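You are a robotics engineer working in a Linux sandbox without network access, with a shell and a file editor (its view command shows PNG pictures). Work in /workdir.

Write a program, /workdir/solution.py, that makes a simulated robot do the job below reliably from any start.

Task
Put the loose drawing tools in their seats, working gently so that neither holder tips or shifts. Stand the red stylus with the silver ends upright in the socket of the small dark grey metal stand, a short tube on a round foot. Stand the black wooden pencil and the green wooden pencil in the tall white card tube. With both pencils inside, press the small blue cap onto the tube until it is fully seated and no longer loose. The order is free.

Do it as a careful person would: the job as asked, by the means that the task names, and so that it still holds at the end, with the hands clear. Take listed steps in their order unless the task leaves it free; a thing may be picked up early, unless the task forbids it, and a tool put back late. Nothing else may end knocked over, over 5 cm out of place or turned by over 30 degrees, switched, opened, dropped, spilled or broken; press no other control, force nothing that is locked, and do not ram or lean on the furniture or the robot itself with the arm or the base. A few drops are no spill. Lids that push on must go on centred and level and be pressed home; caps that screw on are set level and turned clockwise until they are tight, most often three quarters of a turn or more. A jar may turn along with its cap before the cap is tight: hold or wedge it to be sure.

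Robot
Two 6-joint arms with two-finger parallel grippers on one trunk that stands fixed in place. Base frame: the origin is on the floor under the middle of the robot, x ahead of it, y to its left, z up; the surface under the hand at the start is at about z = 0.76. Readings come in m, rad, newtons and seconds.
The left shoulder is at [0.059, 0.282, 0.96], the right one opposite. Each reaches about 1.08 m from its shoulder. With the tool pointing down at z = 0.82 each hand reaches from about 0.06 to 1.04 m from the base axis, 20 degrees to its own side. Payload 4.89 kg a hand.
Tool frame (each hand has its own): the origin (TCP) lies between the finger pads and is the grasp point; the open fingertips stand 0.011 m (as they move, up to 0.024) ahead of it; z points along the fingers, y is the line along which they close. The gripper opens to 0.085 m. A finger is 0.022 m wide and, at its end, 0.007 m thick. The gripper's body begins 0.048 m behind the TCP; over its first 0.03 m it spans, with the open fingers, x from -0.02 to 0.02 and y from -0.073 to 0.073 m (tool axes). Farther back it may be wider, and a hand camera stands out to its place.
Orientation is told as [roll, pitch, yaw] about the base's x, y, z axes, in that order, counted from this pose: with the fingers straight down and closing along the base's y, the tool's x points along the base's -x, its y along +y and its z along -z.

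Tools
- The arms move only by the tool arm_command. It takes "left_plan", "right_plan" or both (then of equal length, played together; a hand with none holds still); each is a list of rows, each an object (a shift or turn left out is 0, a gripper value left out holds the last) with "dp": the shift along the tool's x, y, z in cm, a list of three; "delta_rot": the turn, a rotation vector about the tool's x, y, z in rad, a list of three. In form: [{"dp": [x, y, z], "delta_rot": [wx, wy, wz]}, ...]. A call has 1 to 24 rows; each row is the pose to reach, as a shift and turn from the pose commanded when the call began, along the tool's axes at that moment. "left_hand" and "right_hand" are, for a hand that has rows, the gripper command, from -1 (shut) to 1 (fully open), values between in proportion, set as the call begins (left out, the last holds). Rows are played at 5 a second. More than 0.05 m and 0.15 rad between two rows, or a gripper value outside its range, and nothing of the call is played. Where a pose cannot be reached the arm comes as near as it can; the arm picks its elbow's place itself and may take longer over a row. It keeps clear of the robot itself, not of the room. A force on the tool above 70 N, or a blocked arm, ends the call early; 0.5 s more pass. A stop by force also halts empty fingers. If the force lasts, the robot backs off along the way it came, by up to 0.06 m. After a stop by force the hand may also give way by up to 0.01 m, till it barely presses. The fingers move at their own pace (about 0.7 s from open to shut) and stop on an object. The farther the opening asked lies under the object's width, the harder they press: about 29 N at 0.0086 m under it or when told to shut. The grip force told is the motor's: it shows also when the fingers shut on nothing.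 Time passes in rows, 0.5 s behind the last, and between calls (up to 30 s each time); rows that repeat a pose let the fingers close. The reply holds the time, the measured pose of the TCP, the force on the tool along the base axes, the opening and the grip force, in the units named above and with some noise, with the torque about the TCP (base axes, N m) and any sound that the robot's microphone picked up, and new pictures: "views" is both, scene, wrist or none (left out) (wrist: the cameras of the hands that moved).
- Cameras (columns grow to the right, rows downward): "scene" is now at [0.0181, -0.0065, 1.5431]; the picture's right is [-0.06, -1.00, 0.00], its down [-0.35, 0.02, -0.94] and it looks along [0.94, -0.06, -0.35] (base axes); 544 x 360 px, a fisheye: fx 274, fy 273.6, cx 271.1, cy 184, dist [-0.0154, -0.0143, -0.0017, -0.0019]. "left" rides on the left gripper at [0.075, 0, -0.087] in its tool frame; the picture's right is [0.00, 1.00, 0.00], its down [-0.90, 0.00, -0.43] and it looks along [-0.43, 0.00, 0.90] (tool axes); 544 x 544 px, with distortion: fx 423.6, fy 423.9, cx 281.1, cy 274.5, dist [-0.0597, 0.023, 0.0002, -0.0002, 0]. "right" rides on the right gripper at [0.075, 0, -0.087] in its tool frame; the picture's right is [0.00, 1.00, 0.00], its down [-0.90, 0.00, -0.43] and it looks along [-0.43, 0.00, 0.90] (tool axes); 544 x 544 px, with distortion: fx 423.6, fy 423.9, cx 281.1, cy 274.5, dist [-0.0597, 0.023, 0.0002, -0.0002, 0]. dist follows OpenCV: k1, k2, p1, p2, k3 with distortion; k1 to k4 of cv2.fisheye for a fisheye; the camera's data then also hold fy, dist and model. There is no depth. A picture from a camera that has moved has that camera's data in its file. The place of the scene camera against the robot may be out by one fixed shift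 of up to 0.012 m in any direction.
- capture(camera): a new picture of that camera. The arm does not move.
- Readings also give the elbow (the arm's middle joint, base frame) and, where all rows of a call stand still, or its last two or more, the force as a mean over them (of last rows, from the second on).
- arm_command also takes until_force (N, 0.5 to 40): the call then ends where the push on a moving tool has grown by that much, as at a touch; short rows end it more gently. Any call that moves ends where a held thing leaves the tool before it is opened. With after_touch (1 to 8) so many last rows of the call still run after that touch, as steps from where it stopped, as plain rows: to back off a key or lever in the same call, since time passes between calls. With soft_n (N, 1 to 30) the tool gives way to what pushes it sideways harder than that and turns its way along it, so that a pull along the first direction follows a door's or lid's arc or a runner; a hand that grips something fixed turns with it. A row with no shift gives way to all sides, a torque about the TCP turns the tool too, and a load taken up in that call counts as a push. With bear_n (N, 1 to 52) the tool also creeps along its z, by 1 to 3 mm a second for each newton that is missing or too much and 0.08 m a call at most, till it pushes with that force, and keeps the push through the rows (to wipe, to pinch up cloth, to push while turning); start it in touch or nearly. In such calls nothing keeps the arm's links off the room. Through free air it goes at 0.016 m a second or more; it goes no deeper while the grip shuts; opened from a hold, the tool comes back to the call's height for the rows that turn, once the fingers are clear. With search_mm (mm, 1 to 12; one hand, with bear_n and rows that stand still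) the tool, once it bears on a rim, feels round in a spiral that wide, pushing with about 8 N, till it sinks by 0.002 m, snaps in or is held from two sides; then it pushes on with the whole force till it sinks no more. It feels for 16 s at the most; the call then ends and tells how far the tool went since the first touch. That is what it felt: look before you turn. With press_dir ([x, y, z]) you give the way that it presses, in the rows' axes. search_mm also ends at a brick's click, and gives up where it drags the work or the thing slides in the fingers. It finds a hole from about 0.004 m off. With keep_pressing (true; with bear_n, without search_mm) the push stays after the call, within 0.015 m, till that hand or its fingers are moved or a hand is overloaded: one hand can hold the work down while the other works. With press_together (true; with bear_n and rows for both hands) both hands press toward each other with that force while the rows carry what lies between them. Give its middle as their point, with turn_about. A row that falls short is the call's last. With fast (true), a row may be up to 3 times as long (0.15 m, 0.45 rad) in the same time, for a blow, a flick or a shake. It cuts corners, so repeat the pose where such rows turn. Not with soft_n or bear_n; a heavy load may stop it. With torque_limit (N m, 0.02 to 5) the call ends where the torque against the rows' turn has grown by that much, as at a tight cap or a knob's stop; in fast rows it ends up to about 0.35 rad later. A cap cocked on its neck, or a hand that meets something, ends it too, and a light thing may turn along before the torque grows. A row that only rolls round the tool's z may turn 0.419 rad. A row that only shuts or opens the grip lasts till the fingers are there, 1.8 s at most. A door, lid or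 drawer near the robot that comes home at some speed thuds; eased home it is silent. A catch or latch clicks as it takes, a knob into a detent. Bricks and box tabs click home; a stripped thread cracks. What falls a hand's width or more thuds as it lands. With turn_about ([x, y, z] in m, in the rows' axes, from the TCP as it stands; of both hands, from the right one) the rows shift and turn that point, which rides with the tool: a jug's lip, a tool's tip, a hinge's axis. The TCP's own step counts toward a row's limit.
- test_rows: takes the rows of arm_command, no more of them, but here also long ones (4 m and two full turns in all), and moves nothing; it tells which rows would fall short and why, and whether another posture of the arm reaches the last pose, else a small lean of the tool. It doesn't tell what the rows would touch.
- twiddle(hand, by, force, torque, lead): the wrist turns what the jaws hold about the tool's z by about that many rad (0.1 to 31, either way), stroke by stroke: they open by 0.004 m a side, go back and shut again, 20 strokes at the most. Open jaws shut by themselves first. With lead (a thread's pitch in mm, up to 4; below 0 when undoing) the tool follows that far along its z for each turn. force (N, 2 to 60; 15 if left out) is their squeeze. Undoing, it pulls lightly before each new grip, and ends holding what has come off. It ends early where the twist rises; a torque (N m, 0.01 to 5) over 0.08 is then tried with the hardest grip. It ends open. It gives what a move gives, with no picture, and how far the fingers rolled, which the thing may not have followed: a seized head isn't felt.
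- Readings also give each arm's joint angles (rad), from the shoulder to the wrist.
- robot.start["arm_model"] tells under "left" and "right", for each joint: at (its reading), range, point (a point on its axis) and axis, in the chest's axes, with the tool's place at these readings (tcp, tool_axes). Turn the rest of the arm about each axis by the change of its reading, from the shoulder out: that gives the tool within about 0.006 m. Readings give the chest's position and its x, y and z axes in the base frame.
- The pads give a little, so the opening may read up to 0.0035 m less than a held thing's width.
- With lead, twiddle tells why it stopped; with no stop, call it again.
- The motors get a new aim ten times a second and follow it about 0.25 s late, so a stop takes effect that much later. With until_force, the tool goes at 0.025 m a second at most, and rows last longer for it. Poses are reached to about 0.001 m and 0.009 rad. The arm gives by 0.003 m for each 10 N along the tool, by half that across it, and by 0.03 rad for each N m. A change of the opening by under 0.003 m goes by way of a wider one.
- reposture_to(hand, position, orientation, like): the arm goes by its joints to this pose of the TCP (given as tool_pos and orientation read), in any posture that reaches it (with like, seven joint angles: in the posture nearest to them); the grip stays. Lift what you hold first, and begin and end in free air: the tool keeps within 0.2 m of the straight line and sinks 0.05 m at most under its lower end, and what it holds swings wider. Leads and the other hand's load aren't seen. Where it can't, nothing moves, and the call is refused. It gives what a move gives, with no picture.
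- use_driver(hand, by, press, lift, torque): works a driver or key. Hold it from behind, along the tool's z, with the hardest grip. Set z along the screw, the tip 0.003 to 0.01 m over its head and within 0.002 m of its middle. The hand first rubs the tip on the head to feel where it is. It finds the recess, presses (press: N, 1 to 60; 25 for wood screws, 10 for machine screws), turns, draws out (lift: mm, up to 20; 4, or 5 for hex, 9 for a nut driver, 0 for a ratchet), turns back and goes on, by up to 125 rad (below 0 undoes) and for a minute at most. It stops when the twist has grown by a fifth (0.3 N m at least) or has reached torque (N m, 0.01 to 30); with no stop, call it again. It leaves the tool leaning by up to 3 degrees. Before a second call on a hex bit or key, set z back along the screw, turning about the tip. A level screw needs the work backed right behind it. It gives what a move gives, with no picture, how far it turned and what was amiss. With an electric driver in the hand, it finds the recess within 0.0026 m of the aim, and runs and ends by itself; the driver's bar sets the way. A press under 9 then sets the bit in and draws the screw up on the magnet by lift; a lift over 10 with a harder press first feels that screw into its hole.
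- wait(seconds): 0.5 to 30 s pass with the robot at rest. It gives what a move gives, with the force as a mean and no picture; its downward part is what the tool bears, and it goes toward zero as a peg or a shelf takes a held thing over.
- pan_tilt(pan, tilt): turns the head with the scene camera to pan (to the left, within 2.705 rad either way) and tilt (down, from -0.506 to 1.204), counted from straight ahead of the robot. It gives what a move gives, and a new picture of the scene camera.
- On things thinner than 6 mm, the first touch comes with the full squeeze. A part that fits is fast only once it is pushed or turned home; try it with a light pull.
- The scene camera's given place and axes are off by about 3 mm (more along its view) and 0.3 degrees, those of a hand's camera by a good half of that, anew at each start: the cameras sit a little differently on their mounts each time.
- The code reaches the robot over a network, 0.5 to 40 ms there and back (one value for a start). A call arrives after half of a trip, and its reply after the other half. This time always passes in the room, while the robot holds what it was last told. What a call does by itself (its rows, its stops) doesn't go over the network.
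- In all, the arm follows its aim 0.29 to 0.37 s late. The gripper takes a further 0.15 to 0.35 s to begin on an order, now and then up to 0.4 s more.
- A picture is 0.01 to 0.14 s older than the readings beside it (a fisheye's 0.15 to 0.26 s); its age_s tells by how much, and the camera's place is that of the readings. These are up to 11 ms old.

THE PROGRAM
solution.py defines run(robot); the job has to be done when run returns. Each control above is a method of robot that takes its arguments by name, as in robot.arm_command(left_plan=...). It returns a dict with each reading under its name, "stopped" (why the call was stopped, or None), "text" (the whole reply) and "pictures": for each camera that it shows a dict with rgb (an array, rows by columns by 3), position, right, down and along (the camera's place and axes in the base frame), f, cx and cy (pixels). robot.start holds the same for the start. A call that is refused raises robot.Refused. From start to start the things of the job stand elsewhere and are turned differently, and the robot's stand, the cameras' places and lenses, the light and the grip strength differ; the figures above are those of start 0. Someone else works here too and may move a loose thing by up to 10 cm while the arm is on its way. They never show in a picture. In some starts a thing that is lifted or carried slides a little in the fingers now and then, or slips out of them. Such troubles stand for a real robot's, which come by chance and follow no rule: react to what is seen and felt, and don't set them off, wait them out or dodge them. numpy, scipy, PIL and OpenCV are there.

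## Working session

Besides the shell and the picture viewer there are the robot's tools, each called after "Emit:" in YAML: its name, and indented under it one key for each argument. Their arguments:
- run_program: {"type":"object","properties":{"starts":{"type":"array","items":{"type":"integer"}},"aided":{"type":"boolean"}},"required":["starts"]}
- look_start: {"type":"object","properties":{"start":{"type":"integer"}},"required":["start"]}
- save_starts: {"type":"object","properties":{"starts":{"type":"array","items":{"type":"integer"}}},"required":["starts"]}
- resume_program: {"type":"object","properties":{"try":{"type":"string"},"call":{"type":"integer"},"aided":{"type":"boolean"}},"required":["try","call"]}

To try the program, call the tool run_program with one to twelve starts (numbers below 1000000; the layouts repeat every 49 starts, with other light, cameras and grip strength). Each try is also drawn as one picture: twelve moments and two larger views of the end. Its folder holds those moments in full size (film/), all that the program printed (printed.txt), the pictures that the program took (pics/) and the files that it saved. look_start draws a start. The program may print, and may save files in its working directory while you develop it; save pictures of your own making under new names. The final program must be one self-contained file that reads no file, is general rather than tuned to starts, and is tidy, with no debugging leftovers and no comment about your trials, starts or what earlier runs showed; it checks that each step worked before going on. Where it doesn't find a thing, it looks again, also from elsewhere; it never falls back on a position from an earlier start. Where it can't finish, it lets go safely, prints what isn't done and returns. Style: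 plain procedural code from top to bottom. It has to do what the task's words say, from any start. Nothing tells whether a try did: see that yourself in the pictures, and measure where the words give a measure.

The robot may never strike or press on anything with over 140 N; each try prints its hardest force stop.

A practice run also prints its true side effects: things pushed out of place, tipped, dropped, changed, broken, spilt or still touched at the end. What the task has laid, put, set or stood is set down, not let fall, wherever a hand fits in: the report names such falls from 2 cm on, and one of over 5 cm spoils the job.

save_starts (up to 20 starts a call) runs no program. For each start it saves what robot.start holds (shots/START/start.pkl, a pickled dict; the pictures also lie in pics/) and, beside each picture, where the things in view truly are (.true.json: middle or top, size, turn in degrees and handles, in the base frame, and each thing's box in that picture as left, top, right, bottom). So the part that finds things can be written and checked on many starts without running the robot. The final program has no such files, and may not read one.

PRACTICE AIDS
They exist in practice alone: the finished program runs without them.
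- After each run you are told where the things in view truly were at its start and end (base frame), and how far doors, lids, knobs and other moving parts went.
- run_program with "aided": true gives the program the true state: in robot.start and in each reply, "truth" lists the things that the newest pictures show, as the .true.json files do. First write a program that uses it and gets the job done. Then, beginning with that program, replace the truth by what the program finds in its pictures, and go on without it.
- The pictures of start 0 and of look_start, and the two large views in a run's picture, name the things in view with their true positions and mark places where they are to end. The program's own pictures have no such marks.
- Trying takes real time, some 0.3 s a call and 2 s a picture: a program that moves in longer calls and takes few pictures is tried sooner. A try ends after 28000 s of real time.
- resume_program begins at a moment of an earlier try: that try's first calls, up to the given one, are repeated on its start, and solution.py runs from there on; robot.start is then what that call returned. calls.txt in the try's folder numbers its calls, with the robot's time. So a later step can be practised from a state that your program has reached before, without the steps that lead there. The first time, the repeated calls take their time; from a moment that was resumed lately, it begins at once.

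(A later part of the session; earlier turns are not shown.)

```bash
cd /workdir && sed -n 420,1000p solution.py
```

```text
        grains = [grain_of(view, grid, step, sigma) for view in views]
        normal, wanted = np.diag(prior), -prior * mounts.ravel()
        for one, two in combinations(grains, 2):
            both = one.wood & two.wood
            misfit, slopes = one.grain[both] - two.grain[both], np.zeros((both.sum(), 18))
            slopes[:, slot[one.hand]] += one.slopes[both]
            slopes[:, slot[two.hand]] -= two.slopes[both]
            weighted = slopes.T / (1 + (misfit / 0.7) ** 2)
            normal, wanted = normal + weighted @ slopes, wanted + weighted @ misfit
        mounts += np.linalg.solve(normal, wanted).reshape(2, 9)
        for view in views:
            remount(view, mounts.ravel()[slot[view.hand]])
    return dict(zip(SIDE, mounts))


def grain_of(view, grid, step, sigma):
    """Where a view shows wood on a grid, the grain there, and how a correction would move it."""
    colours = sample(view, grid)
    grain = blurred(colours[..., 1], sigma) - blurred(colours[..., 1], 4 * sigma)
    wood = np.isfinite(colours[..., 1]) & (blurred(colours[..., 0] - colours[..., 2], 1.0) > -0.6)
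    wood = cv2.erode(wood.astype(np.uint8), np.ones((round(0.012 / step),) * 2)) > 0
    grain /= grain[wood].std()
    (gx, gy), ray = np.gradient(grain, step), np.float32(grid - view.place)
    pull = np.stack([gx, gy, -(gx * ray[..., 0] + gy * ray[..., 1]) / ray[..., 2]], -1)
    axes = np.float32(view.axes)
    return SimpleNamespace(hand=view.hand, wood=wood, grain=grain,
                           slopes=np.concatenate([pull @ axes, np.cross(ray, pull) @ axes, pull], -1))


def mosaic(views):
    """One view of the whole desk as from far above: the median of these views."""
    step, distance = 0.001, 20.0
    grid = level_grid(DESK, TABLE + 0.004, step)
    layers = np.sort([sample(view, grid) - wood_colour(view) for view in views], axis=0)
    count = np.isfinite(layers).sum(0, keepdims=True)
    colours = sum(np.take_along_axis(layers, index, 0)[0] for index in ((count - 1) // 2, count // 2)) / 2
    middle = np.array(grid.shape[:2]) // 2
    return SimpleNamespace(place=grid[tuple(middle)] + distance * UP, axes=np.array([[0, 1, 0], [1, 0, 0], [0, 0, -1]]),
                           focus=np.full(2, distance / step), centre=middle[::-1], colours=colours)


# ---------------------------------------------------------------- finding things

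def tint(colours, name):
    """How much of a paint there is in these colours."""
    weights, floor = PAINTS[name]
    return np.maximum(colours @ np.float32(weights), floor)


def match(view, probes, points, axes, gap):
    """How well a view shows a thing in each of these poses, up to 1. A probe compares the colours a
    gap inside and outside an edge, on the thing's left and right, and the weaker side counts."""
    rays = view.place - points
    across = np.cross(axes, rays + 1e-6)
    across /= np.linalg.norm(across, axis=1, keepdims=True)
    frames = np.stack([across, np.cross(across, axes), -axes], 1)
    gap = max(gap, 0.7 * np.linalg.norm(rays, axis=1).mean() / view.focus[0])
    score = 0
    for name, weight, edge, outward in probes:
        local = np.array([edge - gap * outward, edge + gap * outward])[:, None] * [[[1, 1, 1]], [[-1, 1, 1]]]
        colours = sample(view, points[:, None] + local.reshape(-1, 3) @ frames).reshape(len(points), 2, 2, -1, 3)
        if name == "any":
            contrast = 2 * np.linalg.norm(colours[:, 0] - colours[:, 1], axis=-1)
        elif name == "sharp":
            contrast = np.linalg.norm(np.diff(np.exp(colours), axis=1)[:, 0] * np.float32([2, 1.1, 0.45]), axis=-1)
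        else:
            contrast = tint(colours[:, 0], name) - tint(colours[:, 1], name)
        score = score + weight * np.nan_to_num(np.tanh(1.5 * contrast).min(1)).mean(1)
    return score


def support(views, probes, points, axes, gap):
    """How well several views bear out each of these poses; only the three best views count."""
    return np.sort([match(view, probes, points, axes, gap) for view in views], axis=0)[-3:].mean(0)


def best_of(views, probes, kind, points, axes, gap):
    scores = support(views, probes, points, axes, gap)
    best = scores.argmax()
    return make_thing(kind, points[best], axes[best], scores[best])


def search(views, probes, thing, moves, counts, gap, pivot=0.0):
    """The best pose on a grid round a thing's pose. A move is a step of its point and of its
    axis, which turns about a pivot that far behind the point; counts are the steps each way."""
    steps = np.stack(np.meshgrid(*(np.arange(-count, count + 1) for count in counts)), -1).reshape(-1, len(moves))
    changes = steps[np.argsort(np.abs(steps).sum(1))] @ np.reshape(moves, (-1, 6))
    axes = thing.axis + changes[:, 3:]
    axes /= np.linalg.norm(axes, axis=1, keepdims=True)
    return best_of(views, probes, thing.kind, thing.point + changes[:, :3] + pivot * (axes - thing.axis), axes, gap)


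def polish(views, probes, thing, shifts, leans, step, pivot=0.0):
    """Refine a pose by ever smaller steps: shifts along some directions, leans toward others."""
    lever = max(thing.kind.length / 2, thing.kind.radius)
    moves = np.array([(*shift, 0, 0, 0) for shift in shifts] + [(0, 0, 0, *lean / lever) for lean in leans])
    while step > 0.00008:
        thing = search(views, probes, thing, step * moves, [1] * len(moves), 1.3 * step, pivot)
        step *= 0.72
    return thing


def find_rod(view, kind, area):
    """The likeliest place of a rod that lies on the table within an area."""
    step, angles = 0.002, np.radians(np.arange(0, 180, 3))
    grid = level_grid(area, TABLE + kind.radius, step)
    key = np.nan_to_num(tint(sample(view, grid), kind.marks[0][0]))
    ridges = np.minimum(cv2.morphologyEx(key, cv2.MORPH_TOPHAT, np.ones((7, 7))), 1)
    start, end = kind.body
    x, y = step * np.mgrid[-40:41, -40:41]
    lines = [cv2.filter2D(ridges, -1, np.float32((np.abs(y * np.cos(a) - x * np.sin(a)) < step)
                                                 & (np.hypot(x, y) < (end - start) / 2))) for a in angles]
    angle, row, column = np.unravel_index(np.argpartition(lines, -3000, axis=None)[-3000:], np.shape(lines))
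    axes = np.array([heading(a + half) for half in (0, np.pi) for a in angles[angle]])
    middles = np.tile(grid[row, column], (2, 1))
    rod = best_of([view], kind.marks, kind, middles + (start + end) / 2 * axes, axes, 0.003)
    aside = np.cross(UP, rod.axis)
    rod = polish([view], kind.marks, rod, [rod.axis, aside], [aside], step, kind.length / 2)
    return best_of([view], kind.marks, kind, rod.point[None], rod.axis[None], 0.0025)


def find_round(views, kind, area):
    """The likeliest place of a round thing that stands on the table within an area: the best few by
    their marks are placed by their edges, and both count for the score."""
    step, found = 0.006, []
    points = level_grid(area, TABLE + kind.length, step).reshape(-1, 3)
    scores = support(views, kind.marks, points, np.tile(UP, (len(points), 1)), step)
    for _ in range(4):
        thing = make_thing(kind, points[scores.argmax()], UP)
        scores[np.linalg.norm(points - thing.point, axis=1) < 0.03] = -np.inf
        thing = search(views, kind.marks + kind.edges, thing, np.eye(6)[:2] * 0.001, [14, 14], 0.001)
        thing = polish(views, kind.edges, thing, np.eye(3)[:2], [], 0.0007)
        thing.score = (thing.score + support(views, kind.marks, thing.point[None], UP[None], 0.003)[0]) / 2
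        found.append(thing)
    return max(found, key=lambda thing: thing.score)


def find(views, kind, area, least=0.45):
    """Where a thing is on the table within an area, or None if the views don't show it there."""
    thing = find_rod(views[0], kind, area) if kind.shape == "rod" else find_round(views, kind, area)
    return thing if thing.score > least else None


def find_again(view, expected):
    """A thing in a close view, or None unless it still lies where it was seen before. A rod with a
    hidden end is taken to lie as before, unless another pose fits clearly better."""
    kind = expected.kind
    thing = find([view], kind, around(middle_of(expected), 0.05), least=0.28)
    if thing is None or np.abs(points_along(thing, 2) - points_along(expected, 2)).max() < 0.008:
        return thing
    if kind.shape == "rod":
        aside = np.cross(UP, expected.axis)
        same = polish([view], kind.marks, expected, [aside], [aside], 0.002, kind.length / 2)
        if support([view], kind.marks, same.point[None], same.axis[None], 0.0025)[0] > thing.score - 0.1:
            return same
    return None


def around(point, reach):
    return point[:2] - reach, point[:2] + reach


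def fit_mouth(view, holder):
    """A holder's place as told by its mouth alone."""
    probes = holder.kind.edges[:2]
    holder = search([view], probes, holder, np.eye(6)[:2] * 0.001, [15, 15], 0.001)
    return polish([view], probes, holder, np.eye(3)[:2], [], 0.0007)


def find_erasers(view, tube):
    """Where the pink ends of pencils show inside the tube, as offsets from its axis."""
    step, height = 0.0005, tube.point[2] - TUBE.depth + BLACK_PENCIL.length
    grid = level_grid(around(tube.point, 0.02), height, step)
    offsets = (grid - tube.point) * [1, 1, 0]
    pink = (tint(sample(view, grid), "pink") > 0.5) & (np.linalg.norm(offsets, axis=-1) < 0.0165)
    share, found = cv2.GaussianBlur(np.float32(pink), (0, 0), 0.0015 / step), []
    while share.max() > 0.6:
        found.append(offsets[np.unravel_index(share.argmax(), share.shape)])
        share[np.linalg.norm(offsets - found[-1], axis=-1) < 0.005] = 0
    return found


def fit_held_rod(own, other, pose, load):
    """A held rod's pose from its own hand's view, which shows how it lies across the pads, and from a
    view from the side, which shows how it has turned between them. Both show how far it has slid."""
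    rod, across, still = carried(pose, load), pose[1][:, 1], np.zeros(3)
    flanks, edges = load.kind.flanks, load.kind.flanks + load.kind.ends
    for _ in range(2):
        within, pivot = np.cross(across, rod.axis), (in_tool(pose, rod).point - 0.02 * UP) @ (rod.axis @ pose[1])
        rod = search([own], flanks, rod, [(0.0003 * across, still), (still, 0.004 * across)], [5, 35], 0.0005, pivot)
        rod = search([other], flanks, rod, [(0.001 * within, still), (still, 0.008 * within)], [6, 90], 0.001, pivot)
        rod = search([own, other], edges + load.kind.marks, rod, [(0.0007 * rod.axis, still)], [110], 0.0015)
    return polish([own, other], edges, rod, [across, within, rod.axis], [across, within], 0.0006, pivot)


def fit_held_cap(view, pose, load):
    """The held cap's pose from its own hand's view. A lean too small to be told from the picture is
    taken to be none: the cap then sits as it was grasped."""
    grasped, across, still = carried(pose, load), pose[1][:, 1], np.zeros(3)
    within = np.cross(across, grasped.axis)
    moves = [(0.0008 * way, still) for way in (within, grasped.axis, across)] + [(still, 0.05 * within)]
    cap = search([view], CAP.edges, grasped, moves, [8, 10, 3, 9], 0.0007)
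    cap = polish([view], CAP.edges, cap, np.eye(3), [within, across], 0.0005)
    if angle_between(cap.axis, grasped.axis) > np.radians(7):
        return cap
    return polish([view], CAP.edges, make_thing(CAP, cap.point, grasped.axis), np.eye(3), [], 0.0005)


# ---------------------------------------------------------------- keeping clear

def hand_balls(opening, load):
    """Balls (x, y, z, radius) in the tool frame that cover the hand: first twelve for its load, if
    there is one, then twelve for the finger pads."""
    half, reach = opening / 2, finger_reach(opening)
    balls = [] if load is None else [(*point, load.kind.radius) for point in points_along(load, 12)]
    balls += [(x, side * (half + 0.004), reach - back, 0.007)
              for side in (1, -1) for x in (0.006, -0.006) for back in (0.006, 0.018, 0.03)]
    for side in (1, -1):
        balls += [(0, side * (half + 0.013), reach - 0.046, 0.018),
                  (0, side * (0.03 + half / 2), reach - 0.064, 0.019),
                  (0, side * (0.046 + half / 5), -0.06, 0.02), (0, side * 0.022, -0.078, 0.026)]
    balls += [(0.082, 0, -0.1, 0.024), (0.052, 0, -0.116, 0.012), (-0.044, 0, -0.094, 0.024),
              (-0.044, 0, -0.11, 0.022)]
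    balls += [(0, 0, z, 0.045) for z in (-0.12, -0.15, -0.18, -0.21, -0.24, -0.265)]
    return np.array(balls)


def arm_balls(hand, q, opening, load=None):
    """Centres (one row per posture) and radii of balls that cover a whole arm, hand first."""
    arm, balls = arm_frames(hand, q), hand_balls(opening, load)
    centres, radii = [arm.tcp[:, None] + np.einsum("nij,kj->nki", arm.axes, balls[:, :3])], [balls[:, 3]]
    aside = WRIST_OFFSET * arm.inward
    for start, end, radius, count in ((arm.knuckle, arm.wrist + aside - 0.02 * arm.link, 0.045, 4),
                                      (arm.wrist + aside, arm.wrist, 0.058, 4), (arm.wrist, arm.wrist, 0.08, 1),
                                      (arm.wrist, arm.elbow, 0.055, 10), (arm.elbow, arm.elbow + aside, 0.07, 3),
                                      (arm.elbow + aside, arm_base(hand) + aside, 0.063, 8)):
        centres.append(start[:, None] + np.linspace(0, 1, count)[:, None] * (end - start)[:, None])
        radii.append(np.full(count, radius))
    return np.concatenate(centres, 1), np.concatenate(radii)


def distance_to(thing, points):
    """How far points are from a thing and from what is under it."""
    if thing.kind.shape == "rod":
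        posts = np.array([(x, y, 0.006, z + 0.005) for x, y, z in points_along(thing, 14)])
    else:
        posts = np.array([(*thing.point[:2], radius, thing.point[2] - depth) for radius, depth in thing.kind.outline])
    x, y, z = np.moveaxis(points[..., None], -2, 0)
    across = np.maximum(np.hypot(x - posts[:, 0], y - posts[:, 1]) - posts[:, 2], 0)
    return np.hypot(across, np.maximum(z - posts[:, 3], 0)).min(-1)


def distance_to_clutter(cell, points):
    """How far points are from the desk's other things, which count as all of one height."""
    index = np.clip(np.round((points[..., :2] - DESK[0]) / 0.001).astype(int), 0, np.array(cell.room.shape) - 1)
    across = cell.room[index[..., 0], index[..., 1]] + np.maximum(DESK[0][0] - points[..., 0], 0)
    return np.hypot(across, np.maximum(points[..., 2] - TABLE - cell.clutter_height, 0))


def clearance(cell, hand, q, opening, load=None, meets=()):
    """For each of these postures, the smallest gap between an arm and its surroundings. Where the
    pads and their load are to meet named things, their gaps to those and to the desk don't count."""
    centres, radii = arm_balls(hand, q, opening, load)
    working = 0 if not meets else 12 if load is None else 24
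    gaps = np.minimum(distance_to_clutter(cell, centres), centres[..., 2] - TABLE)
    gaps[:, :working] = np.inf
    for name, thing in cell.things.items():
        first = working if name in meets else 0
< truncated 69 characters >ng, centres[:, first:]))
    return (np.minimum(gaps, CEILING - centres[..., 2]) - radii).min(1)


def arm_gap(cell, hand, q, opening, load=None):
    """For each of these postures, the smallest gap between an arm and the other arm as it stands."""
    other = OTHER[hand]
    centres, radii = arm_balls(hand, q, opening, load)
    (fixed,), fixed_radii = arm_balls(other, joints_of(cell, other), opening_of(cell, other), cell.load[other])
    squares = (centres ** 2).sum(-1)[..., None] + (fixed ** 2).sum(-1) - 2 * centres @ fixed.T
    return (np.sqrt(np.maximum(squares, 0)) - radii[:, None] - fixed_radii).min((1, 2))


def detours(hand, q):
    """Postures by which an arm may leave or reach this one: the same, raised, or drawn in."""
    arm, rise, fold = arm_frames(hand, q), np.array([0, -1, 0, -1, 0, 0]), np.array([0, -1, 1, 0, 0, 0])
    above = [solve_arm(hand, (arm.tcp[0] + height * UP, arm.axes[0])) for height in (0.12, 0.24)]
    swung = [q + a * rise + b * fold for a, b in ((0, 0), (0.15, 0), (0.3, 0), (0.5, 0), (0.2, 0.3), (0.15, 0.6))]
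    return np.clip(swung + [posture for posture in above if posture is not None], JOINT_LOW - 0.03, JOINT_HIGH + 0.03)


def route(cell, hand, goal, opening):
    """The best of a fan of ways through joint space: short, well clear of everything and with any
    load over the desk. None if none of them is clear."""
    start, load = joints_of(cell, hand), cell.load[hand]
    ways = [np.array([start, out, back, goal]) for out, back in product(detours(hand, start), detours(hand, goal))]
    lengths = [np.linalg.norm(np.diff(way, axis=0), axis=1).sum() for way in ways]
    best, best_cost = None, np.inf
    for index in np.argsort(lengths):
        way, length = ways[index], lengths[index]
        if length >= best_cost:
            break
        q = np.vstack([np.linspace(a, b, int(np.abs(b - a).max() / 0.04) + 2) for a, b in zip(way, way[1:])])
        gaps = np.minimum(clearance(cell, hand, q, opening, load), arm_gap(cell, hand, q, opening, load) - 0.02)
        risk = np.maximum(1 - gaps / 0.1, 0) ** 2
        if load is not None:
            arm = arm_frames(hand, q)
            risk += np.clip((cell.desk_edge + 0.05 - (arm.tcp + arm.axes @ middle_of(load))[:, 0]) / 0.3, 0, 0.3)
        cost = length + 12 * risk[1:] @ np.linalg.norm(np.diff(q, axis=0), axis=1)
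        if gaps.min() > min(0.006, gaps[0] - 0.002) and cost < best_cost:
            best, best_cost = q, cost
    return best


# ---------------------------------------------------------------- moving

def play(cell, hand, poses, opening=None, **limits):
    """Command these poses as rows. Returns why the motion was stopped, or None."""
    if opening is not None:
        limits[hand + "_hand"] = 2 * opening / FULL_OPENING - 1
    for first in range(0, len(poses), 24):
        part, (place, axes) = poses[first:first + 24], cell.aim[hand]
        rows = [{"dp": (100 * axes.T @ (p - place)).tolist(),
                 "delta_rot": Rotation.from_matrix(axes.T @ r).as_rotvec().tolist()} for p, r in part]
        cell.reply = cell.robot.arm_command(**{hand + "_plan": rows}, **limits)
        cell.snapped |= "snap" in str(cell.reply.get("heard"))
        now = pose_of(cell, hand)
        if "now the measured one" in str(cell.reply["stopped"]):
            cell.aim = {each: pose_of(cell, each) for each in SIDE}
            return cell.reply["stopped"]
        if cell.reply["stopped"]:
            way = [cell.aim[hand]] + part
            way = way[:1] + [pose for a, b in zip(way, way[1:]) for pose in straight(a, b, 0.0005, 0.005)]
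            cell.aim[hand] = min(way, key=lambda pose: pose_gap(pose, now))
            return cell.reply["stopped"]
        cell.aim[hand] = part[-1]
        if pose_gap(part[-1], now) > 0.025:
            return "the arm fell short"
    return None


def paced(poses, step):
    """Rows picked from a finely spaced way: at most a step apart, and easing out at the end."""
    places, axes = np.array([pose[0] for pose in poses]), np.array([pose[1] for pose in poses])
    turns = Rotation.from_matrix(axes[:-1].transpose(0, 2, 1) @ axes[1:]).as_rotvec()
    spans = np.maximum(np.linalg.norm(np.diff(places, axis=0), axis=1) / step,
                       np.linalg.norm(turns, axis=1) / min(20 * step, 0.13))
    progress = np.concatenate([[0], np.cumsum(spans + 1e-9)])
    tail = [0, 0.03, 0.12, 0.35, 0.8] if step > 0.002 else [0]
    rows = []
    for left in np.concatenate([tail, np.arange(tail[-1] + 0.9, progress[-1])])[::-1]:
        if left < progress[-1]:
            at = np.interp(progress[-1] - left, progress, np.arange(len(poses)))
            i = min(int(at), len(poses) - 2)
            rows.append((places[i] + (at - i) * (places[i + 1] - places[i]), axes[i] @ turn((at - i) * turns[i])))
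    return rows


def glide(cell, hand, goal, step=0.025, **limits):
    """Move the tool in a straight line. Returns why it was stopped, or None."""
    return play(cell, hand, paced([cell.aim[hand]] + straight(cell.aim[hand], goal, 0.02), step), **limits)


def travel(cell, hand, goal, opening=None, may_ask=True):
    """Move the tool to a pose by a clear way; the other arm makes room if it must."""
    posture, width = solve_arm(hand, goal), max(opening or 0, opening_of(cell, hand))
    if posture is None:
        raise Trouble(f"the {hand} arm can't reach where it is to go")
    if may_ask and cell.load[OTHER[hand]] is None:
        way = np.linspace(joints_of(cell, hand), posture, 20)
        if arm_gap(cell, hand, way, width, cell.load[hand]).min() < 0.08:
            park(cell, OTHER[hand])
    way = route(cell, hand, posture, width)
    if way is None:
        raise NoWay(f"there is no clear way for the {hand} arm")
    arm = arm_frames(hand, way)
    stopped = play(cell, hand, paced([cell.aim[hand]] + list(zip(arm.tcp, arm.axes))[1:], 0.04), opening)
    if stopped:
        raise Trouble(f"the {hand} arm was stopped on its way ({stopped.partition(';')[0]})")
    if pose_gap(goal, pose_of(cell, hand)) > 0.006:
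        play(cell, hand, [goal] * 2)
        cell.aim[hand] = pose_of(cell, hand)
        glide(cell, hand, goal)


def park(cell, hand):
    rest = np.array([0.42, 0.7 * SIDE[hand], 1.2]), tool_axes(0.6 * SIDE[hand], 0)
    if pose_gap(cell.aim[hand], rest) > 0.01:
        travel(cell, hand, rest, may_ask=False)


def set_fingers(cell, hand, opening):
    """Move the fingers and wait until they stand still."""
    play(cell, hand, [cell.aim[hand]] * 5, opening)
    for _ in range(3):
        before = opening_of(cell, hand)
        play(cell, hand, [cell.aim[hand]])
        if abs(opening_of(cell, hand) - before) < 0.0008:
            break


def open_fully(cell, hand):
    if opening_of(cell, hand) < FULL_OPENING - 0.003:
        set_fingers(cell, hand, FULL_OPENING)


def trim(cell, hand, pose, point, tolerance):
    """Nudge the tool until a point that rides on it reads where it would be at this pose."""
    for _ in range(5):
        place, axes = pose_of(cell, hand)
        error = pose[0] + pose[1] @ point - place - axes @ point
        if np.all(np.abs(error) <= tolerance):
            return
        play(cell, hand, [shifted(cell.aim[hand], np.clip(0.8 * error, -0.004, 0.004))])


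def trimmed(cell, hand, before, after):
    """The aim that takes the tool from where it now is, as if that were one pose, to another."""
    place, axes = cell.aim[hand]
    return after[0] + place - before[0], after[1] @ before[1].T @ axes


# ---------------------------------------------------------------- looking

def take_view(cell, hand):
    picture = cell.robot.capture(camera=hand)["pictures"][hand]
    return make_view(picture, hand, opening_of(cell, hand), cell.mounts[hand], cell.wood[hand])


def viewpoints(cell, target, distance, leans, hands, along):
    """Places for a camera, as (hand, pose), the handiest first: at this distance rather than farther
    off, with the earlier leans rather than the later, and looking along a line if one is given."""
    options = []
    for hand, azimuth, (rank, lean), spin, dip, farther in product(hands, circle(18), enumerate(leans), (0, np.pi),
                                                                   (0.1, 0.35), (0, 0.06, 0.12, 0.2)):
        askew = 0 if along is None else abs(np.cross(heading(azimuth), along)[2])
        pose = camera_pose(target, distance + farther, azimuth, lean, spin, dip if along is None else dip - 0.2)
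        q = solve_arm(hand, pose) if askew < 0.9 else None
        if q is not None:
            way = np.linalg.norm(q - joints_of(cell, hand))
            cost = 0.3 * way + 3 * strain(q) + 0.7 * rank + 4 * askew ** 2 + dip + 15 * farther
            options.append((cost, hand, pose, q))
    for _, hand, pose, q in sorted(options, key=lambda option: option[0]):
        if clearance(cell, hand, q, FULL_OPENING)[0] > 0.02:
            if cell.load[OTHER[hand]] is None or arm_gap(cell, hand, q, FULL_OPENING)[0] > 0.06:
                yield hand, pose


def looks(cell, target, distance, leans, hands=tuple(SIDE), along=None):
    """Views of a target from up to three different places, each taken when it is asked for."""
    used, barred = [], 0
    for hand, pose in viewpoints(cell, target, distance, np.radians(leans), hands, along):
        camera = pose[0] + pose[1] @ CAMERA_PLACE
        if len(used) == 3 or barred == 20:
            return
        if any(np.linalg.norm(camera - earlier) < 0.15 * distance for earlier in used):
            continue
        try:
            travel(cell, hand, pose, FULL_OPENING)
        except NoWay:
            barred += 1
            continue
        used.append(camera)
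        open_fully(cell, hand)
        yield take_view(cell, hand)


def survey_poses(hand, count):
    """A hand's poses for a survey. Each later one looks from other sides where the arm can."""
    side, swing = SIDE[hand], (0, 30, -30)[count % 3]
    for x, y, distance, azimuth, lean, spin in SURVEY:
        poses = [camera_pose((x, side * y, TABLE), distance, *np.radians([side * angle, lean + more, side * spin]))
                 for angle, more in ((azimuth + swing, abs(swing) / 3), (azimuth, 0))]
        yield poses[solve_arm(hand, poses[0]) is None]


def survey(cell):
    """Look over the whole desk with both hands. The first survey also calibrates the cameras."""
    views = []
    for hand in SIDE:
        park(cell, OTHER[hand])
        open_fully(cell, hand)
        for pose in survey_poses(hand, cell.surveys):
            travel(cell, hand, pose)
            views.append(take_view(cell, hand))
    if cell.surveys == 0:
        cell.wood = {hand: np.median([wood_colour(view) for view in views if view.hand == hand], 0) for hand in SIDE}
        for view in views:
            view.colours -= cell.wood[view.hand]
        cell.mounts = calibrate(views)
        cell.aim = {hand: shifted(cell.aim[hand], cell.mounts[hand][6:]) for hand in SIDE}
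    cell.surveys += 1
    for name in ("tube", "stand"):
        holder = find(views, KINDS[name], DESK, least=0.29)
        if holder is not None:
            note(cell, name, holder)
            for view, (radius, depth) in product(views, holder.kind.outline):
                ring = holder.point + (radius + 0.002) * np.array([heading(angle) for angle in circle(12)])
                blank(view, np.vstack([ring - depth * UP, ring - holder.kind.length * UP]))
    desk = mosaic(views)
    for name in LOOSE:
        if name not in cell.seated:
            note(cell, name, find([desk], KINDS[name], DESK))
    map_desk(cell, desk)


def note(cell, name, thing):
    """Keep where a thing is, or with None that its place isn't known."""
    cell.things.pop(name, None)
    if thing is not None:
        cell.things[name], cell.last_seen[name] = thing, middle_of(thing)


def map_desk(cell, desk):
    """From a mosaic: the desk's near edge, and for each spot the distance to anything else on it."""
    colours = blurred(desk.colours, 2.5)
    bare = np.uint8(np.isfinite(desk.colours[..., 0]) & (tint(colours, "grey") < 0.45) & (colours[..., 0] > -0.45))
    edge = np.argmax(bare.mean(1) > 0.8)
    bare[:edge + 10] = 1
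    for thing in cell.things.values():
        ends = np.round(pixels(desk, points_along(thing, 2))).astype(int).tolist()
        cv2.line(bare, *ends, 1, 110 if thing.kind is TUBE else round(2000 * thing.kind.radius) + 24)
    _, labels, stats, _ = cv2.connectedComponentsWithStats(1 - bare)
    bare[stats[labels, cv2.CC_STAT_AREA] < 350] = 1
    cell.room = 0.001 * cv2.distanceTransform(bare, cv2.DIST_L2, 5)
    cell.desk_edge, cell.clutter_height = DESK[0][0] + 0.001 * edge, CLUTTER_HEIGHT


def seek(cell, name):
    """Make sure that a thing's place is known: look where it was last, then over the whole desk."""
    if name not in cell.things and name in cell.last_seen:
        spot = cell.last_seen[name] * [1, 1, 0] + TABLE * UP
        for view, _ in zip(looks(cell, spot, 0.42, (20, 35, 50)), range(2)):
            note(cell, name, find([view], KINDS[name], around(spot, 0.25), least=0.55))
            if name in cell.things:
                break
    if name not in cell.things:
        survey(cell)
    if name not in cell.things:
        cell.last_seen.pop(name, None)
        raise Trouble(f"the {name} is nowhere to be seen on the desk")
    return cell.things[name]


def see_holder(cell, name, view):
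    """Find a holder in a close view. Returns it, or None if the view doesn't show it."""
    holder = cell.things[name]
    seen = find([view], holder.kind, around(holder.point, 0.13), least=0.3)
    if seen is not None:
        note(cell, name, seen)
    return seen


def pencil_is_in(cell, name):
    """Whether a look into the tube shows one eraser more than those of the other pencils in it."""
    wanted = 1 + sum(other in cell.seated for other in PENCILS if other != name)
    tube = seek(cell, "tube")
    for view in looks(cell, tube.point, 0.17, (0, 6, 12, 18, 24)):
        rim = fit_mouth(view, tube)
        if rim.score > 0.2:
            cell.erasers = find_erasers(view, rim)
            if len(cell.erasers) >= wanted:
                return True
    return False


def cap_is_on(cell):
    """Whether a look shows the cap on the tube. If so, its middle is taken for that of the tube."""
    tube = seek(cell, "tube")
    expected = make_thing(CAP, tube.point + 0.005 * UP, UP)
    for view in looks(cell, tube.point, 0.17, (6, 14, 22, 30)):
        cap = search([view], CAP.marks, expected, np.eye(6)[:2] * 0.001, [15, 15], 0.002)
        if cap.score > 0.45:
            cap = polish([view], CAP.marks, cap, np.eye(3)[:2], [], 0.0007)
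            note(cell, "tube", make_thing(TUBE, cap.point - 0.005 * UP, UP))
            return True
    return False


def stylus_stands(cell):
    """Whether a look shows the stylus upright and down in the stand's socket."""
    stand = seek(cell, "stand")
    for view in looks(cell, stand.point + 0.02 * UP, 0.26, (55, 45, 65)):
```

```bash
cd /workdir && sed -n 1000,1545p solution.py
```

```text
    for view in looks(cell, stand.point + 0.02 * UP, 0.26, (55, 45, 65)):
        stylus = make_thing(STYLUS, stand.point - STAND.depth * UP, -UP)
        aside, still = unit(np.cross(UP, stand.point - view.place)), np.zeros(3)
        moves = [(0.001 * aside, still), (still, 0.012 * aside), (0.001 * UP, still)]
        stylus = search([view], STYLUS.flanks + STYLUS.ends, stylus, moves, [4, 14, 14], 0.001)
        if stylus.score > 0.3 and stylus.point[2] < stand.point[2] - STAND.depth + 0.008:
            note(cell, "stylus", stylus)
            return True
    return False


# ---------------------------------------------------------------- planning

def effort(cell, hand, poses, opening, load, meets):
    """The cost of a straight move through these poses, the first of them in free air; infinite
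    where the arm can't make it or would touch something."""
    q = postures(hand, poses)
    if q is None:
        return np.inf
    gap = min(clearance(cell, hand, q, opening, load, meets).min(),
              clearance(cell, hand, q[0], opening, load)[0] - 0.008)
    return np.inf if gap < 0.003 else 3 * strain(q) + 100 * max(0.02 - gap, 0)


def rod_grasp(rod, from_tip, tilt, spin, yaw=0.0):
    spot = (rod.point - from_tip * rod.axis) * [1, 1, 0] + (TABLE + 0.0009) * UP
    return fingertips_at(spot, tool_axes(bearing(rod.axis) + yaw, np.radians(tilt), spin), 2 * rod.kind.radius)


def seating_grasps(thing):
    """Grasps (cost, pose) from which a thing can go into its holder. A pencil is taken by the eraser,
    so that it can be lowered deep into the tube; the cap by the flange, with its plug free."""
    if thing.kind is CAP:
        return [(cost, fingertips_at(thing.point - back * heading(azimuth) - depth * UP,
                                     tool_axes(azimuth, np.radians(tilt), spin), 2 * CAP.radius))
                for azimuth in circle(18) for cost, tilt, spin, back, depth in CAP_GRASPS]
    from_tip, tilt = (0.066, 45) if thing.kind is STYLUS else (0.167, 0)
    return [(10 * abs(yaw), rod_grasp(thing, from_tip, tilt, np.pi, yaw)) for yaw in (0, 0.13, -0.13)]


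def carrying_grasps(rod):
    """Grasps (cost, pose) anywhere along a rod, only good for moving it on the table. Those that come
    at it askew reach a rod that lies far off and crosswise; the closing pads turn it."""
    leans = [*product((0, 20, -20, 40, -40, 55, -55), (0, 0.45, -0.45)),
             *product((40, -40, 55, -55), (0.75, -0.75, 1.05, -1.05))]
    return [(abs(tilt) / 30 + 4 * abs(share - 0.5) + 4 * abs(yaw),
             rod_grasp(rod, share * rod.kind.length, tilt, spin, yaw))
            for share, (tilt, yaw), spin in product((0.52, 0.33, 0.68, 0.17, 0.9), leans, (0, np.pi))]


def opening_for(load):
    """How far the fingers open to come at a thing: wider where a rod runs askew between them."""
    return load.kind.opening + 0.03 * load.axis[1] ** 2


def between_pads(load):
    """A load as the closing pads leave it: turned into the plane between them."""
    ahead, axis = (load.point - 0.02 * UP) @ load.axis, unit(load.axis * [1, 0, 1])
    return make_thing(load.kind, (load.point - ahead * load.axis) * [1, 0, 1] + ahead * axis, axis)


def room_at(cell, name, points):
    """How far points are from the desk's edge and from all on it but this thing; the tube counts as wider."""
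    return np.min([distance_to_clutter(cell, points), points[..., 0] - cell.desk_edge]
                  + [distance_to(thing, points) - 0.04 * (thing.kind is TUBE)
                     for other, thing in cell.things.items() if other != name], axis=0)


def grips(cell, name, thing, grasps):
    """Those of these grasps that a hand can make, the best first. One that was tried before counts as
    worse, and so does one that turns the thing toward another."""
    found = []
    for hand, (cost, pose) in product(SIDE, grasps):
        load = in_tool(pose, thing)
        cost += effort(cell, hand, [shifted(pose, HOVER * UP), pose], opening_for(load), None, [name])
        if cost < np.inf:
            swept = np.linspace(points_along(thing, 8), points_along(carried(pose, between_pads(load)), 8), 5)
            room = room_at(cell, name, swept)
            cost += 200 * max(min(room[0].min(), 0.02) - room.min(), 0)
            cost += 1.5 * sum(pose_gap(pose, earlier) < 0.02 for earlier in cell.tried)
            found.append(SimpleNamespace(hand=hand, pose=pose, load=load, cost=cost))
    return sorted(found, key=lambda grip: grip.cost)


def cap_pose(load, axes, rim, low, aside, height, tilt):
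    """The tool pose with the cap dipped toward a direction and the middle of its underside so far
    that way from the middle of the tube's rim and so high over it, or as low as the fingertips allow."""
    axes = turn(np.radians(tilt) * np.cross(UP, low)) @ turn_between(axes @ load.axis, UP) @ axes
    pose = rim + aside * low + height * UP - axes @ points_along(load, 2)[1], axes
    return shifted(pose, max(rim[2] - 0.0007 - fingertip_height(pose, 2 * CAP.radius), 0) * UP)


def seat_poses(load, holder, axes):
    """The tool's poses, near these axes, over a holder and down in it."""
    if load.kind is CAP:
        axes = turn_between(axes @ load.axis, UP) @ axes
        low = unit(axes[:, 0] * [1, 1, 0]) * (-1 if axes[2, 0] > 0.17 else 1)
        steps = (-0.025, 0.05, 0), (0, 0.004, 25), (0, 0, 0)
        return [cap_pose(load, axes, holder.point, low, *step) for step in steps]
    over = placing(load, axes, holder.point + (0.018 if load.kind is STYLUS else 0.03) * UP, -UP)
    pads = np.array([(x, 0, z) for x in (PAD_HALF_WIDTH, -PAD_HALF_WIDTH) for z in (finger_reach(0), -0.012)])
    pad_room = (over[0] + pads @ over[1].T)[:, 2].min() - holder.point[2] - 0.002
    tip_room = carried(over, load).point[2] - holder.point[2] + holder.kind.depth + 0.003
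    return [over, shifted(over, -min(pad_room, tip_room) * UP)]


def plan_seat(cell, name, hand, load):
    """The best way to bring a load to its holder: (cost, poses). A rod is best turned so that the
    other hand can see it from the side."""
    holder, upright = cell.things[load.kind.holder], UP if load.kind is CAP else -UP
    level = turn_between(TOOL_DOWN @ load.axis, upright) @ TOOL_DOWN
    sight = unit((holder.point - arm_base(OTHER[hand])) * [1, 1, 0])
    best = np.inf, None
    for azimuth in circle(24):
        poses = seat_poses(load, holder, turn(azimuth * UP) @ level)
        cost = effort(cell, hand, poses, 2 * load.kind.radius + 0.01, load, [name, load.kind.holder])
        if cost < np.inf:
            cost += 0.3 * np.linalg.norm(solve_arm(hand, poses[0])[3:] - [1.8, 1.57, 0])
            cost += 0 if load.kind is CAP else 1.5 * (1 - abs(poses[0][1][:, 1] @ sight))
            best = min(best, (cost, poses), key=lambda option: option[0])
    return best


def plan_press(cell, spot):
    """A hand and its pose with an edge of the shut fingertips at a spot in the tube's mouth."""
    best = np.inf, None, None
    for hand, azimuth, tilt, spin in product(SIDE, circle(12), np.radians([30, 42]), (0, np.pi)):
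        pose = fingertips_at(spot, tool_axes(azimuth, tilt, spin), 0)
        cost = effort(cell, hand, [shifted(pose, HOVER * UP), pose], 0, None, ["tube"])
        if cost < np.inf:
            cost += 4 * tilt + 0.3 * np.linalg.norm(solve_arm(hand, pose) - joints_of(cell, hand))
            best = min(best, (cost, hand, pose), key=lambda option: option[0])
    if best[0] == np.inf:
        raise Trouble("no hand can press on the cap")
    return best[1:]


def direct_grip(cell, name, thing, costs):
    """The best grip by which one hand can both take a thing from this pose and seat it, or None.
    The cost of seating is kept in `costs` for each hand and way of holding."""
    options = grips(cell, name, thing, seating_grasps(thing))
    for grip in options:
        load = between_pads(grip.load)
        way = grip.hand, round(load.axis[0], 1)
        if way not in costs:
            costs[way] = plan_seat(cell, name, grip.hand, load)[0]
        grip.cost += costs[way]
    return min((grip for grip in options if grip.cost < np.inf), key=lambda grip: grip.cost, default=None)


def free_places(cell, name):
    """Poses in which a thing could lie on the desk, the roomiest first."""
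    kind, places = KINDS[name], []
    area = (cell.desk_edge + 0.06, -0.45), (0.92, 0.5)
    for middle in level_grid(area, TABLE + kind.radius, 0.05).reshape(-1, 3):
        if kind is CAP:
            things = [make_thing(kind, middle * [1, 1, 0] + (TABLE + kind.length) * UP, UP)]
        else:
            things = [make_thing(kind, middle + kind.length / 2 * heading(a), heading(a)) for a in circle(8)]
        for thing in things:
            room = room_at(cell, name, points_along(thing, 5)).min()
            if room > 0.035:
                places.append((np.linalg.norm(middle[:2] - [0.7, 0]) - 4 * min(room, 0.09), thing))
    return [thing for _, thing in sorted(places, key=lambda place: place[0])]


def laying_pose(cell, hand, axes, load, place):
    """The cost and the tool pose of laying a load at a place, from these axes turned about the vertical."""
    swings = circle(8) if place.kind is CAP else [bearing(place.axis) - bearing(axes @ load.axis)]
    poses = [placing(load, turn(swing * UP) @ axes, place.point, place.axis) for swing in swings]
    costs = [effort(cell, hand, [shifted(pose, HOVER * UP), pose], load.kind.opening, load, [load.kind.name])
             for pose in poses]
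    return min(costs), poses[np.argmin(costs)]


def plan_putting_down(cell, hand):
    """A tool pose that lays what a hand holds on a free part of the desk, or else back where it came from."""
    load = cell.load[hand]
    for limit, place in product((1, np.inf), free_places(cell, load.kind.name)):
        cost, pose = laying_pose(cell, hand, cell.grip.pose[1], load, place)
        above = solve_arm(hand, shifted(pose, HOVER * UP))
        if cost < limit and route(cell, hand, above, load.kind.opening) is not None:
            return pose
    return cell.grip.pose


def plan_turning(cell, cap):
    """A flat grip on an upturned cap, and a tool pose that leans the other way and holds the cap just
    over the table, so far round that it tips onto its plug."""
    spot = cap.point - 0.008 * UP
    grasps = [(0, fingertips_at(spot + 0.003 * heading(azimuth), tool_axes(azimuth, np.radians(60), np.pi),
                                2 * CAP.radius)) for azimuth in circle(18)]
    leaning = [tool_axes(azimuth, np.radians(54)) for azimuth in circle(12)]
    for place, grip in product(free_places(cell, "cap")[:20], grips(cell, "cap", cap, grasps)[:4]):
        poses = [(place.point + 0.024 * UP - axes @ middle_of(grip.load), axes) for axes in leaning]
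        costs = [effort(cell, grip.hand, [shifted(pose, HOVER * UP), pose], CAP.opening, grip.load, ["cap"])
                 for pose in poses]
        if min(costs) < np.inf:
            return grip, poses[np.argmin(costs)]
    raise Trouble("no hand can turn the cap over")


def plan_laying(cell, name, options, costs):
    """One of these grips and a tool pose that lays the thing where it can be taken for seating."""
    found = []
    for place in free_places(cell, name):
        onward = direct_grip(cell, name, place, costs)
        for grip in options if onward else []:
            cost, pose = laying_pose(cell, grip.hand, grip.pose[1], between_pads(grip.load), place)
            if cost < np.inf:
                found.append((cost + grip.cost + onward.cost + 0.02 * len(found), grip, pose))
                break
        if len(found) == 12:
            break
    return min(found, key=lambda option: option[0])[1:] if found else (None, None)


def plan_fetching(cell, thing):
    """A grip on a thing and, unless it can go straight to its holder so, a tool pose that lays it down
    anew. Where there is none, the desk's other things are taken to be low."""
    name = thing.kind.name
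    for height in (CLUTTER_HEIGHT, 0.015):
        cell.clutter_height, costs = height, {}
        grip = direct_grip(cell, name, thing, costs)
        if grip is not None:
            return grip, None
        grasps = seating_grasps(thing) if thing.kind is CAP else carrying_grasps(thing)
        grip, pose = plan_laying(cell, name, grips(cell, name, thing, grasps)[:6], costs)
        if grip is not None:
            return grip, pose
    note(cell, name, None)
    raise Trouble(f"no hand can take the {name} from where it lies")


# ---------------------------------------------------------------- handling

def holds(cell, hand, kind):
    return kind.widths[0] < opening_of(cell, hand) < kind.widths[1]


def check_hold(cell, name, hand):
    if not holds(cell, hand, KINDS[name]):
        raise Trouble(f"the fingers stand {1000 * opening_of(cell, hand):.1f} mm apart: they don't hold the {name}")


def pick(cell, name, grip):
    """Look at a thing once more from just above, feel for the table beside it, grasp it and lift it."""
    hand, kind = grip.hand, KINDS[name]
    cell.tried.append(grip.pose)
    travel(cell, hand, shifted(grip.pose, HOVER * UP), opening_for(grip.load))
    thing = find_again(take_view(cell, hand), cell.things[name])
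    note(cell, name, None)
    if thing is None:
        raise Trouble(f"the {name} isn't where it was seen before")
    pose = placing(grip.load, grip.pose[1], thing.point, thing.axis)
    over = shifted(pose, 0.012 * UP)
    glide(cell, hand, over, 0.012)
    trim(cell, hand, over, finger_reach(0) * UP, [0.001, 0.001, 0.003])
    touch_table(cell, hand)
    if kind is CAP:
        glide(cell, hand, shifted(cell.aim[hand], (pose[0] - pose_of(cell, hand)[0]) * UP), 0.003)
        trim(cell, hand, pose, finger_reach(0) * UP, [0.0015, 0.0015, 0.0006])
    set_fingers(cell, hand, 0)
    check_hold(cell, name, hand)
    grip.pose = pose_of(cell, hand)
    grip.load = between_pads(in_tool(grip.pose, thing))
    cell.load[hand], cell.grip = grip.load, grip
    glide(cell, hand, shifted(cell.aim[hand], HOVER * UP), 0.012)
    check_hold(cell, name, hand)


def touch_table(cell, hand):
    """Lower the fingertips gently to the table, and correct the arm's height by where they meet it."""
    under = shifted(cell.aim[hand], -(over_table(cell, hand) + 0.007) * UP)
    stopped = glide(cell, hand, under, 0.0012, until_force=TOUCH)
    error = -over_table(cell, hand)
    if not stopped or abs(error) > 0.0048:
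        raise Trouble(f"the fingertips came to rest {-1000 * error:.0f} mm over the table")
    cell.mounts[hand] = cell.mounts[hand] + error * np.array([0, 0, 1, 0, 0, 0, 0, 0, 1])
    cell.aim[hand] = shifted(cell.aim[hand], error * UP)


def lay_down(cell, name, hand, pose):
    """Lower what a hand holds to the table, let go and rise."""
    travel(cell, hand, shifted(pose, HOVER * UP))
    check_hold(cell, name, hand)
    if not glide(cell, hand, shifted(pose, 0.012 * UP), 0.005, until_force=TOUCH):
        glide(cell, hand, pose, 0.0015, until_force=TOUCH)
    cell.last_seen[name] = middle_of(carried(pose, cell.load[hand]))
    let_go(cell, hand, KINDS[name].opening, HOVER * UP)


def let_go(cell, hand, opening, away):
    cell.load[hand] = None
    set_fingers(cell, hand, opening)
    glide(cell, hand, shifted(cell.aim[hand], away), 0.012)


def fetch(cell, name):
    """Pick a thing up so that it can be seated, and return the hand. It is first laid down anew where no
    hand can do both, and turned over if it is the cap and the fingers find its plug on top."""
    upturned = False
    for _ in range(4):
        thing = seek(cell, name)
        seek(cell, thing.kind.holder)
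        grip, pose = (plan_turning if upturned else plan_fetching)(cell, thing)
        pick(cell, name, grip)
        upturned = name == "cap" and not upturned and opening_of(cell, grip.hand) < FLANGE_WIDTH
        if pose is None and not upturned:
            return grip.hand
        lay_down(cell, name, grip.hand, pose or plan_putting_down(cell, grip.hand))
    raise Trouble(f"the {name} still lies so that no hand can seat it")


def free_hands(cell):
    """After trouble: raise the hands, and lay down what one of them still holds."""
    for hand in SIDE:
        load = cell.load[hand]
        if load is not None and not holds(cell, hand, load.kind):
            cell.last_seen[load.kind.name] = middle_of(carried(pose_of(cell, hand), load))
            cell.load[hand] = load = None
        if clearance(cell, hand, joints_of(cell, hand), opening_of(cell, hand), load)[0] < 0.008:
            if load is None and cell.reply[hand + "_grip_force"] > TOUCH:
                set_fingers(cell, hand, min(opening_of(cell, hand) + 0.012, FULL_OPENING))
            glide(cell, hand, shifted(cell.aim[hand], 0.05 * UP), 0.012, until_force=2 * TOUCH)
        if load is not None:
            lay_down(cell, load.kind.name, hand, plan_putting_down(cell, hand))


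def bring_over(cell, name, hand):
    """Carry a load to its holder. Returns the tool's poses for seating it."""
    _, poses = plan_seat(cell, name, hand, cell.load[hand])
    if poses is None:
        raise Trouble(f"the {hand} hand can't bring the {name} to its holder as it holds it")
    travel(cell, hand, poses[0])
    check_hold(cell, name, hand)
    return poses


def measure_rod(cell, name, hand):
    """Measure a rod that hangs over its holder, and the holder, with both cameras. Where both show
    the holder's mouth, the other hand's view is shifted to agree on it."""
    kind, load, pose = KINDS[name], cell.load[hand], pose_of(cell, hand)
    target = carried(pose, load).point + kind.length / 4 * UP
    for view in looks(cell, target, 0.15 + 0.85 * kind.length, (55, 45, 65), [OTHER[hand]], pose[1][:, 1]):
        check_hold(cell, name, hand)
        own, holder = take_view(cell, hand), see_holder(cell, kind.holder, view)
        if holder is None:
            continue
        mouth = fit_mouth(own, holder)
        if mouth.score > 0.2:
            view.place = view.place + mouth.point - fit_mouth(view, holder).point
            note(cell, kind.holder, mouth)
        rod = fit_held_rod(own, view, pose, load)
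        if rod.score > 0.25:
            cell.load[hand] = in_tool(pose, rod)
            return
    raise Trouble(f"no view from the side shows both the {name} and its holder")


def measure_cap(cell, hand):
    """Measure the cap that hangs over the tube, and the tube's mouth, in the hand's own view. Where
    that doesn't show the mouth, the other hand looks for the tube."""
    view, pose, tube = take_view(cell, hand), pose_of(cell, hand), cell.things["tube"]
    cap, mouth = fit_held_cap(view, pose, cell.load[hand]), fit_mouth(view, tube)
    if cap.score < 0.22:
        raise Trouble("the cap doesn't show between the fingers")
    cell.load[hand] = in_tool(pose, cap)
    if mouth.score > 0.25:
        note(cell, "tube", mouth)
        return
    for side_view in looks(cell, tube.point - 0.03 * UP, 0.3, (55, 45, 65), [OTHER[hand]]):
        if see_holder(cell, "tube", side_view) is not None:
            park(cell, OTHER[hand])
            return
    raise Trouble("no view shows the tube")


def aim_in_tube(cell, tries):
    """Where in the tube's mouth a pencil is to go: beside the line that one inside may lean along."""
    if not cell.erasers:
        return np.zeros(3)
    return 0.008 * heading(bearing(cell.erasers[0]) + (1.85, -1.85, np.pi)[tries % 3])


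def seat_rod(cell, name, hand):
    """Carry a rod to its holder, measure how it hangs, and lower it in."""
    kind = KINDS[name]
    bring_over(cell, name, hand)
    for tries in range(5):
        measure_rod(cell, name, hand)
        load, holder = cell.load[hand], cell.things[kind.holder]
        offset = aim_in_tube(cell, tries) if kind.holder == "tube" else np.zeros(3)
        over, down = (shifted(pose, offset) for pose in seat_poses(load, holder, pose_of(cell, hand)[1]))
        drop = carried(down, load).point[2] - holder.point[2] + holder.kind.depth
        if drop > (0.008 if kind is STYLUS else 0.047):
            raise Trouble(f"the {name} has slid too far in the fingers")
        way = postures(hand, [cell.aim[hand], over, down])
        if way is None or pose_gap(over, cell.aim[hand]) > 0.03:
            bring_over(cell, name, hand)
            continue
        if arm_gap(cell, hand, way, kind.opening, load).min() < 0.03:
            park(cell, OTHER[hand])
        glide(cell, hand, over, 0.006)
        trim(cell, hand, over, load.point, [0.0008, 0.0008, 0.002])
        check_hold(cell, name, hand)
        start, cell.last_seen[name] = cell.aim[hand], holder.point
        glide(cell, hand, trimmed(cell, hand, over, down), 0.005, until_force=TOUCH)
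        if pose_of(cell, hand)[0][2] < down[0][2] + 0.006 or not holds(cell, hand, kind):
            let_go(cell, hand, 0.026, -0.06 * down[1][:, 2] if kind is STYLUS else 0.06 * UP)
            return
        print(f"The {name} met something on its way in.")
        glide(cell, hand, start, 0.012)
    raise Trouble(f"the {name} doesn't go into the {kind.holder}")


def seat_cap(cell, name, hand):
    """Carry the cap to the tube, measure how it is held, and set it into the tube's mouth."""
    nominal = cell.load[hand]
    for _ in range(5):
        poses = bring_over(cell, name, hand)
        measure_cap(cell, hand)
        rim = cell.things["tube"].point
        if angle_between(cell.load[hand].axis, nominal.axis) > np.radians(15):
            raise Trouble("the cap has turned too far in the fingers")
        if np.linalg.norm(rim - points_along(carried(poses[2], cell.load[hand]), 2)[1]) > 0.02:
            continue
        if insert_cap(cell, hand, rim, poses[2][1], unit((poses[2][0] - poses[0][0]) * [1, 1, 0])):
            return
        print("The cap met the tube's rim.")
    raise Trouble("the cap doesn't go into the tube's mouth")


def insert_cap(cell, hand, rim, axes, low):
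    """Dip one edge of the cap's plug into the tube, draw it to the wall, level it and let go.
    Returns False, with the cap still held, if the edge didn't get in."""
    load = cell.load[hand]
    high, dipped, *steps = (cap_pose(load, axes, rim, low, *step) for step in CAP_WAY)
    glide(cell, hand, high, 0.008)
    trim(cell, hand, high, load.point, 0.0008)
    check_hold(cell, "cap", hand)
    cell.last_seen["cap"] = rim
    if glide(cell, hand, trimmed(cell, hand, high, dipped), 0.002, until_force=TOUCH):
        glide(cell, hand, shifted(cell.aim[hand], 0.03 * UP), 0.004)
        check_hold(cell, "cap", hand)
        return False
    trim(cell, hand, dipped, load.point, 0.0008)
    way = [cell.aim[hand]] + [trimmed(cell, hand, dipped, step) for step in steps]
    play(cell, hand, paced(way, 0.0014), until_force=PLUG_FORCE)
    let_go(cell, hand, CAP.opening, 0.03 * UP)
    return True


def press_cap(cell, offset, most):
    """Press on the cap with shut fingers, a millimetre at a time, until it snaps or the force is reached."""
    hand, pose = plan_press(cell, cell.things["tube"].point + [*offset, 0])
    over = shifted(pose, 0.016 * UP)
    travel(cell, hand, shifted(pose, 0.045 * UP), 0)
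    set_fingers(cell, hand, 0)
    glide(cell, hand, over, 0.008)
    trim(cell, hand, over, finger_reach(0) * UP, 0.001)
    start = cell.aim[hand]
    glide(cell, hand, shifted(start, -0.02 * UP), 0.001, until_force=TOUCH)
    for _ in range(24):
        if cell.snapped or cell.reply[hand + "_force"][2] > most:
            break
        play(cell, hand, [shifted(cell.aim[hand], -0.001 * UP)] * 2)
    glide(cell, hand, start, 0.003)
    glide(cell, hand, shifted(start, 0.04 * UP))


# ---------------------------------------------------------------- the job

def attempt(step, *arguments):
    """Do a step and return what it returns; after trouble, say what it was and return None."""
    try:
        return step(*arguments)
    except (Trouble, arguments[0].robot.Refused) as trouble:
        print(f"Trouble: {trouble}.")
        return None


def lies_in_holder(cell, name):
    """Whether a thing that isn't known to lie on the desk shows in its seat."""
    if name in cell.things:
        return False
    holder = seek(cell, KINDS[name].holder)
    if np.linalg.norm((cell.last_seen.get(name, holder.point) - holder.point)[:2]) > 0.06:
        return False
    if name in PENCILS:
        return pencil_is_in(cell, name)
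    return cap_is_on(cell) if name == "cap" else stylus_stands(cell)


def put_in_place(cell, name):
    """Fetch a thing and seat it, and begin again after any trouble, until a look shows it seated."""
    for tries in range(ATTEMPTS + 1):
        attempt(free_hands, cell)
        if any(load is not None for load in cell.load.values()):
            continue
        if attempt(lies_in_holder, cell, name):
            cell.seated.add(name)
            return
        hand = attempt(fetch, cell, name) if tries < ATTEMPTS else None
        if hand is not None:
            attempt(seat_cap if name == "cap" else seat_rod, cell, name, hand)


def press_home(cell):
    """Press on the cap that lies in the tube's mouth; it stays among the seated things only if it snaps in."""
    for offset, most in PRESSES:
        if cell.snapped:
            return
        attempt(press_cap, cell, offset, most)
        attempt(free_hands, cell)
        if not attempt(cap_is_on, cell):
            cell.snapped = False
            break
    if not cell.snapped:
        cell.seated.remove("cap")


def withdraw(cell, hand):
    """Take a hand out of the way. What it couldn't lay down elsewhere is first lowered where it is."""
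    if cell.load[hand] is not None:
        glide(cell, hand, shifted(cell.aim[hand], -over_table(cell, hand) * UP), 0.005, until_force=TOUCH)
        let_go(cell, hand, cell.load[hand].kind.opening, HOVER * UP)
    park(cell, hand)


def run(robot):
    cell = SimpleNamespace(
        robot=robot, reply=robot.start, load=dict.fromkeys(SIDE), grip=None, things={}, last_seen={}, seated=set(),
        erasers=[], tried=[], snapped=False, surveys=0, mounts=dict.fromkeys(SIDE, np.zeros(9)),
        wood=dict.fromkeys(SIDE, 0), room=np.zeros((1, 1)), clutter_height=TUBE.length, desk_edge=DESK[0][0])
    cell.aim = {hand: pose_of(cell, hand) for hand in SIDE}
    attempt(survey, cell)
    for name in LOOSE * ROUNDS:
        if name not in cell.seated and (name != "cap" or cell.seated.issuperset(PENCILS)):
            put_in_place(cell, name)
            if name == "cap" and name in cell.seated:
                press_home(cell)
    for hand in SIDE:
        attempt(withdraw, cell, hand)
    left_over = [name for name in LOOSE if name not in cell.seated]
    print("Not seated: " + ", ".join(left_over) + "." if left_over else "All four things are seated.")
```

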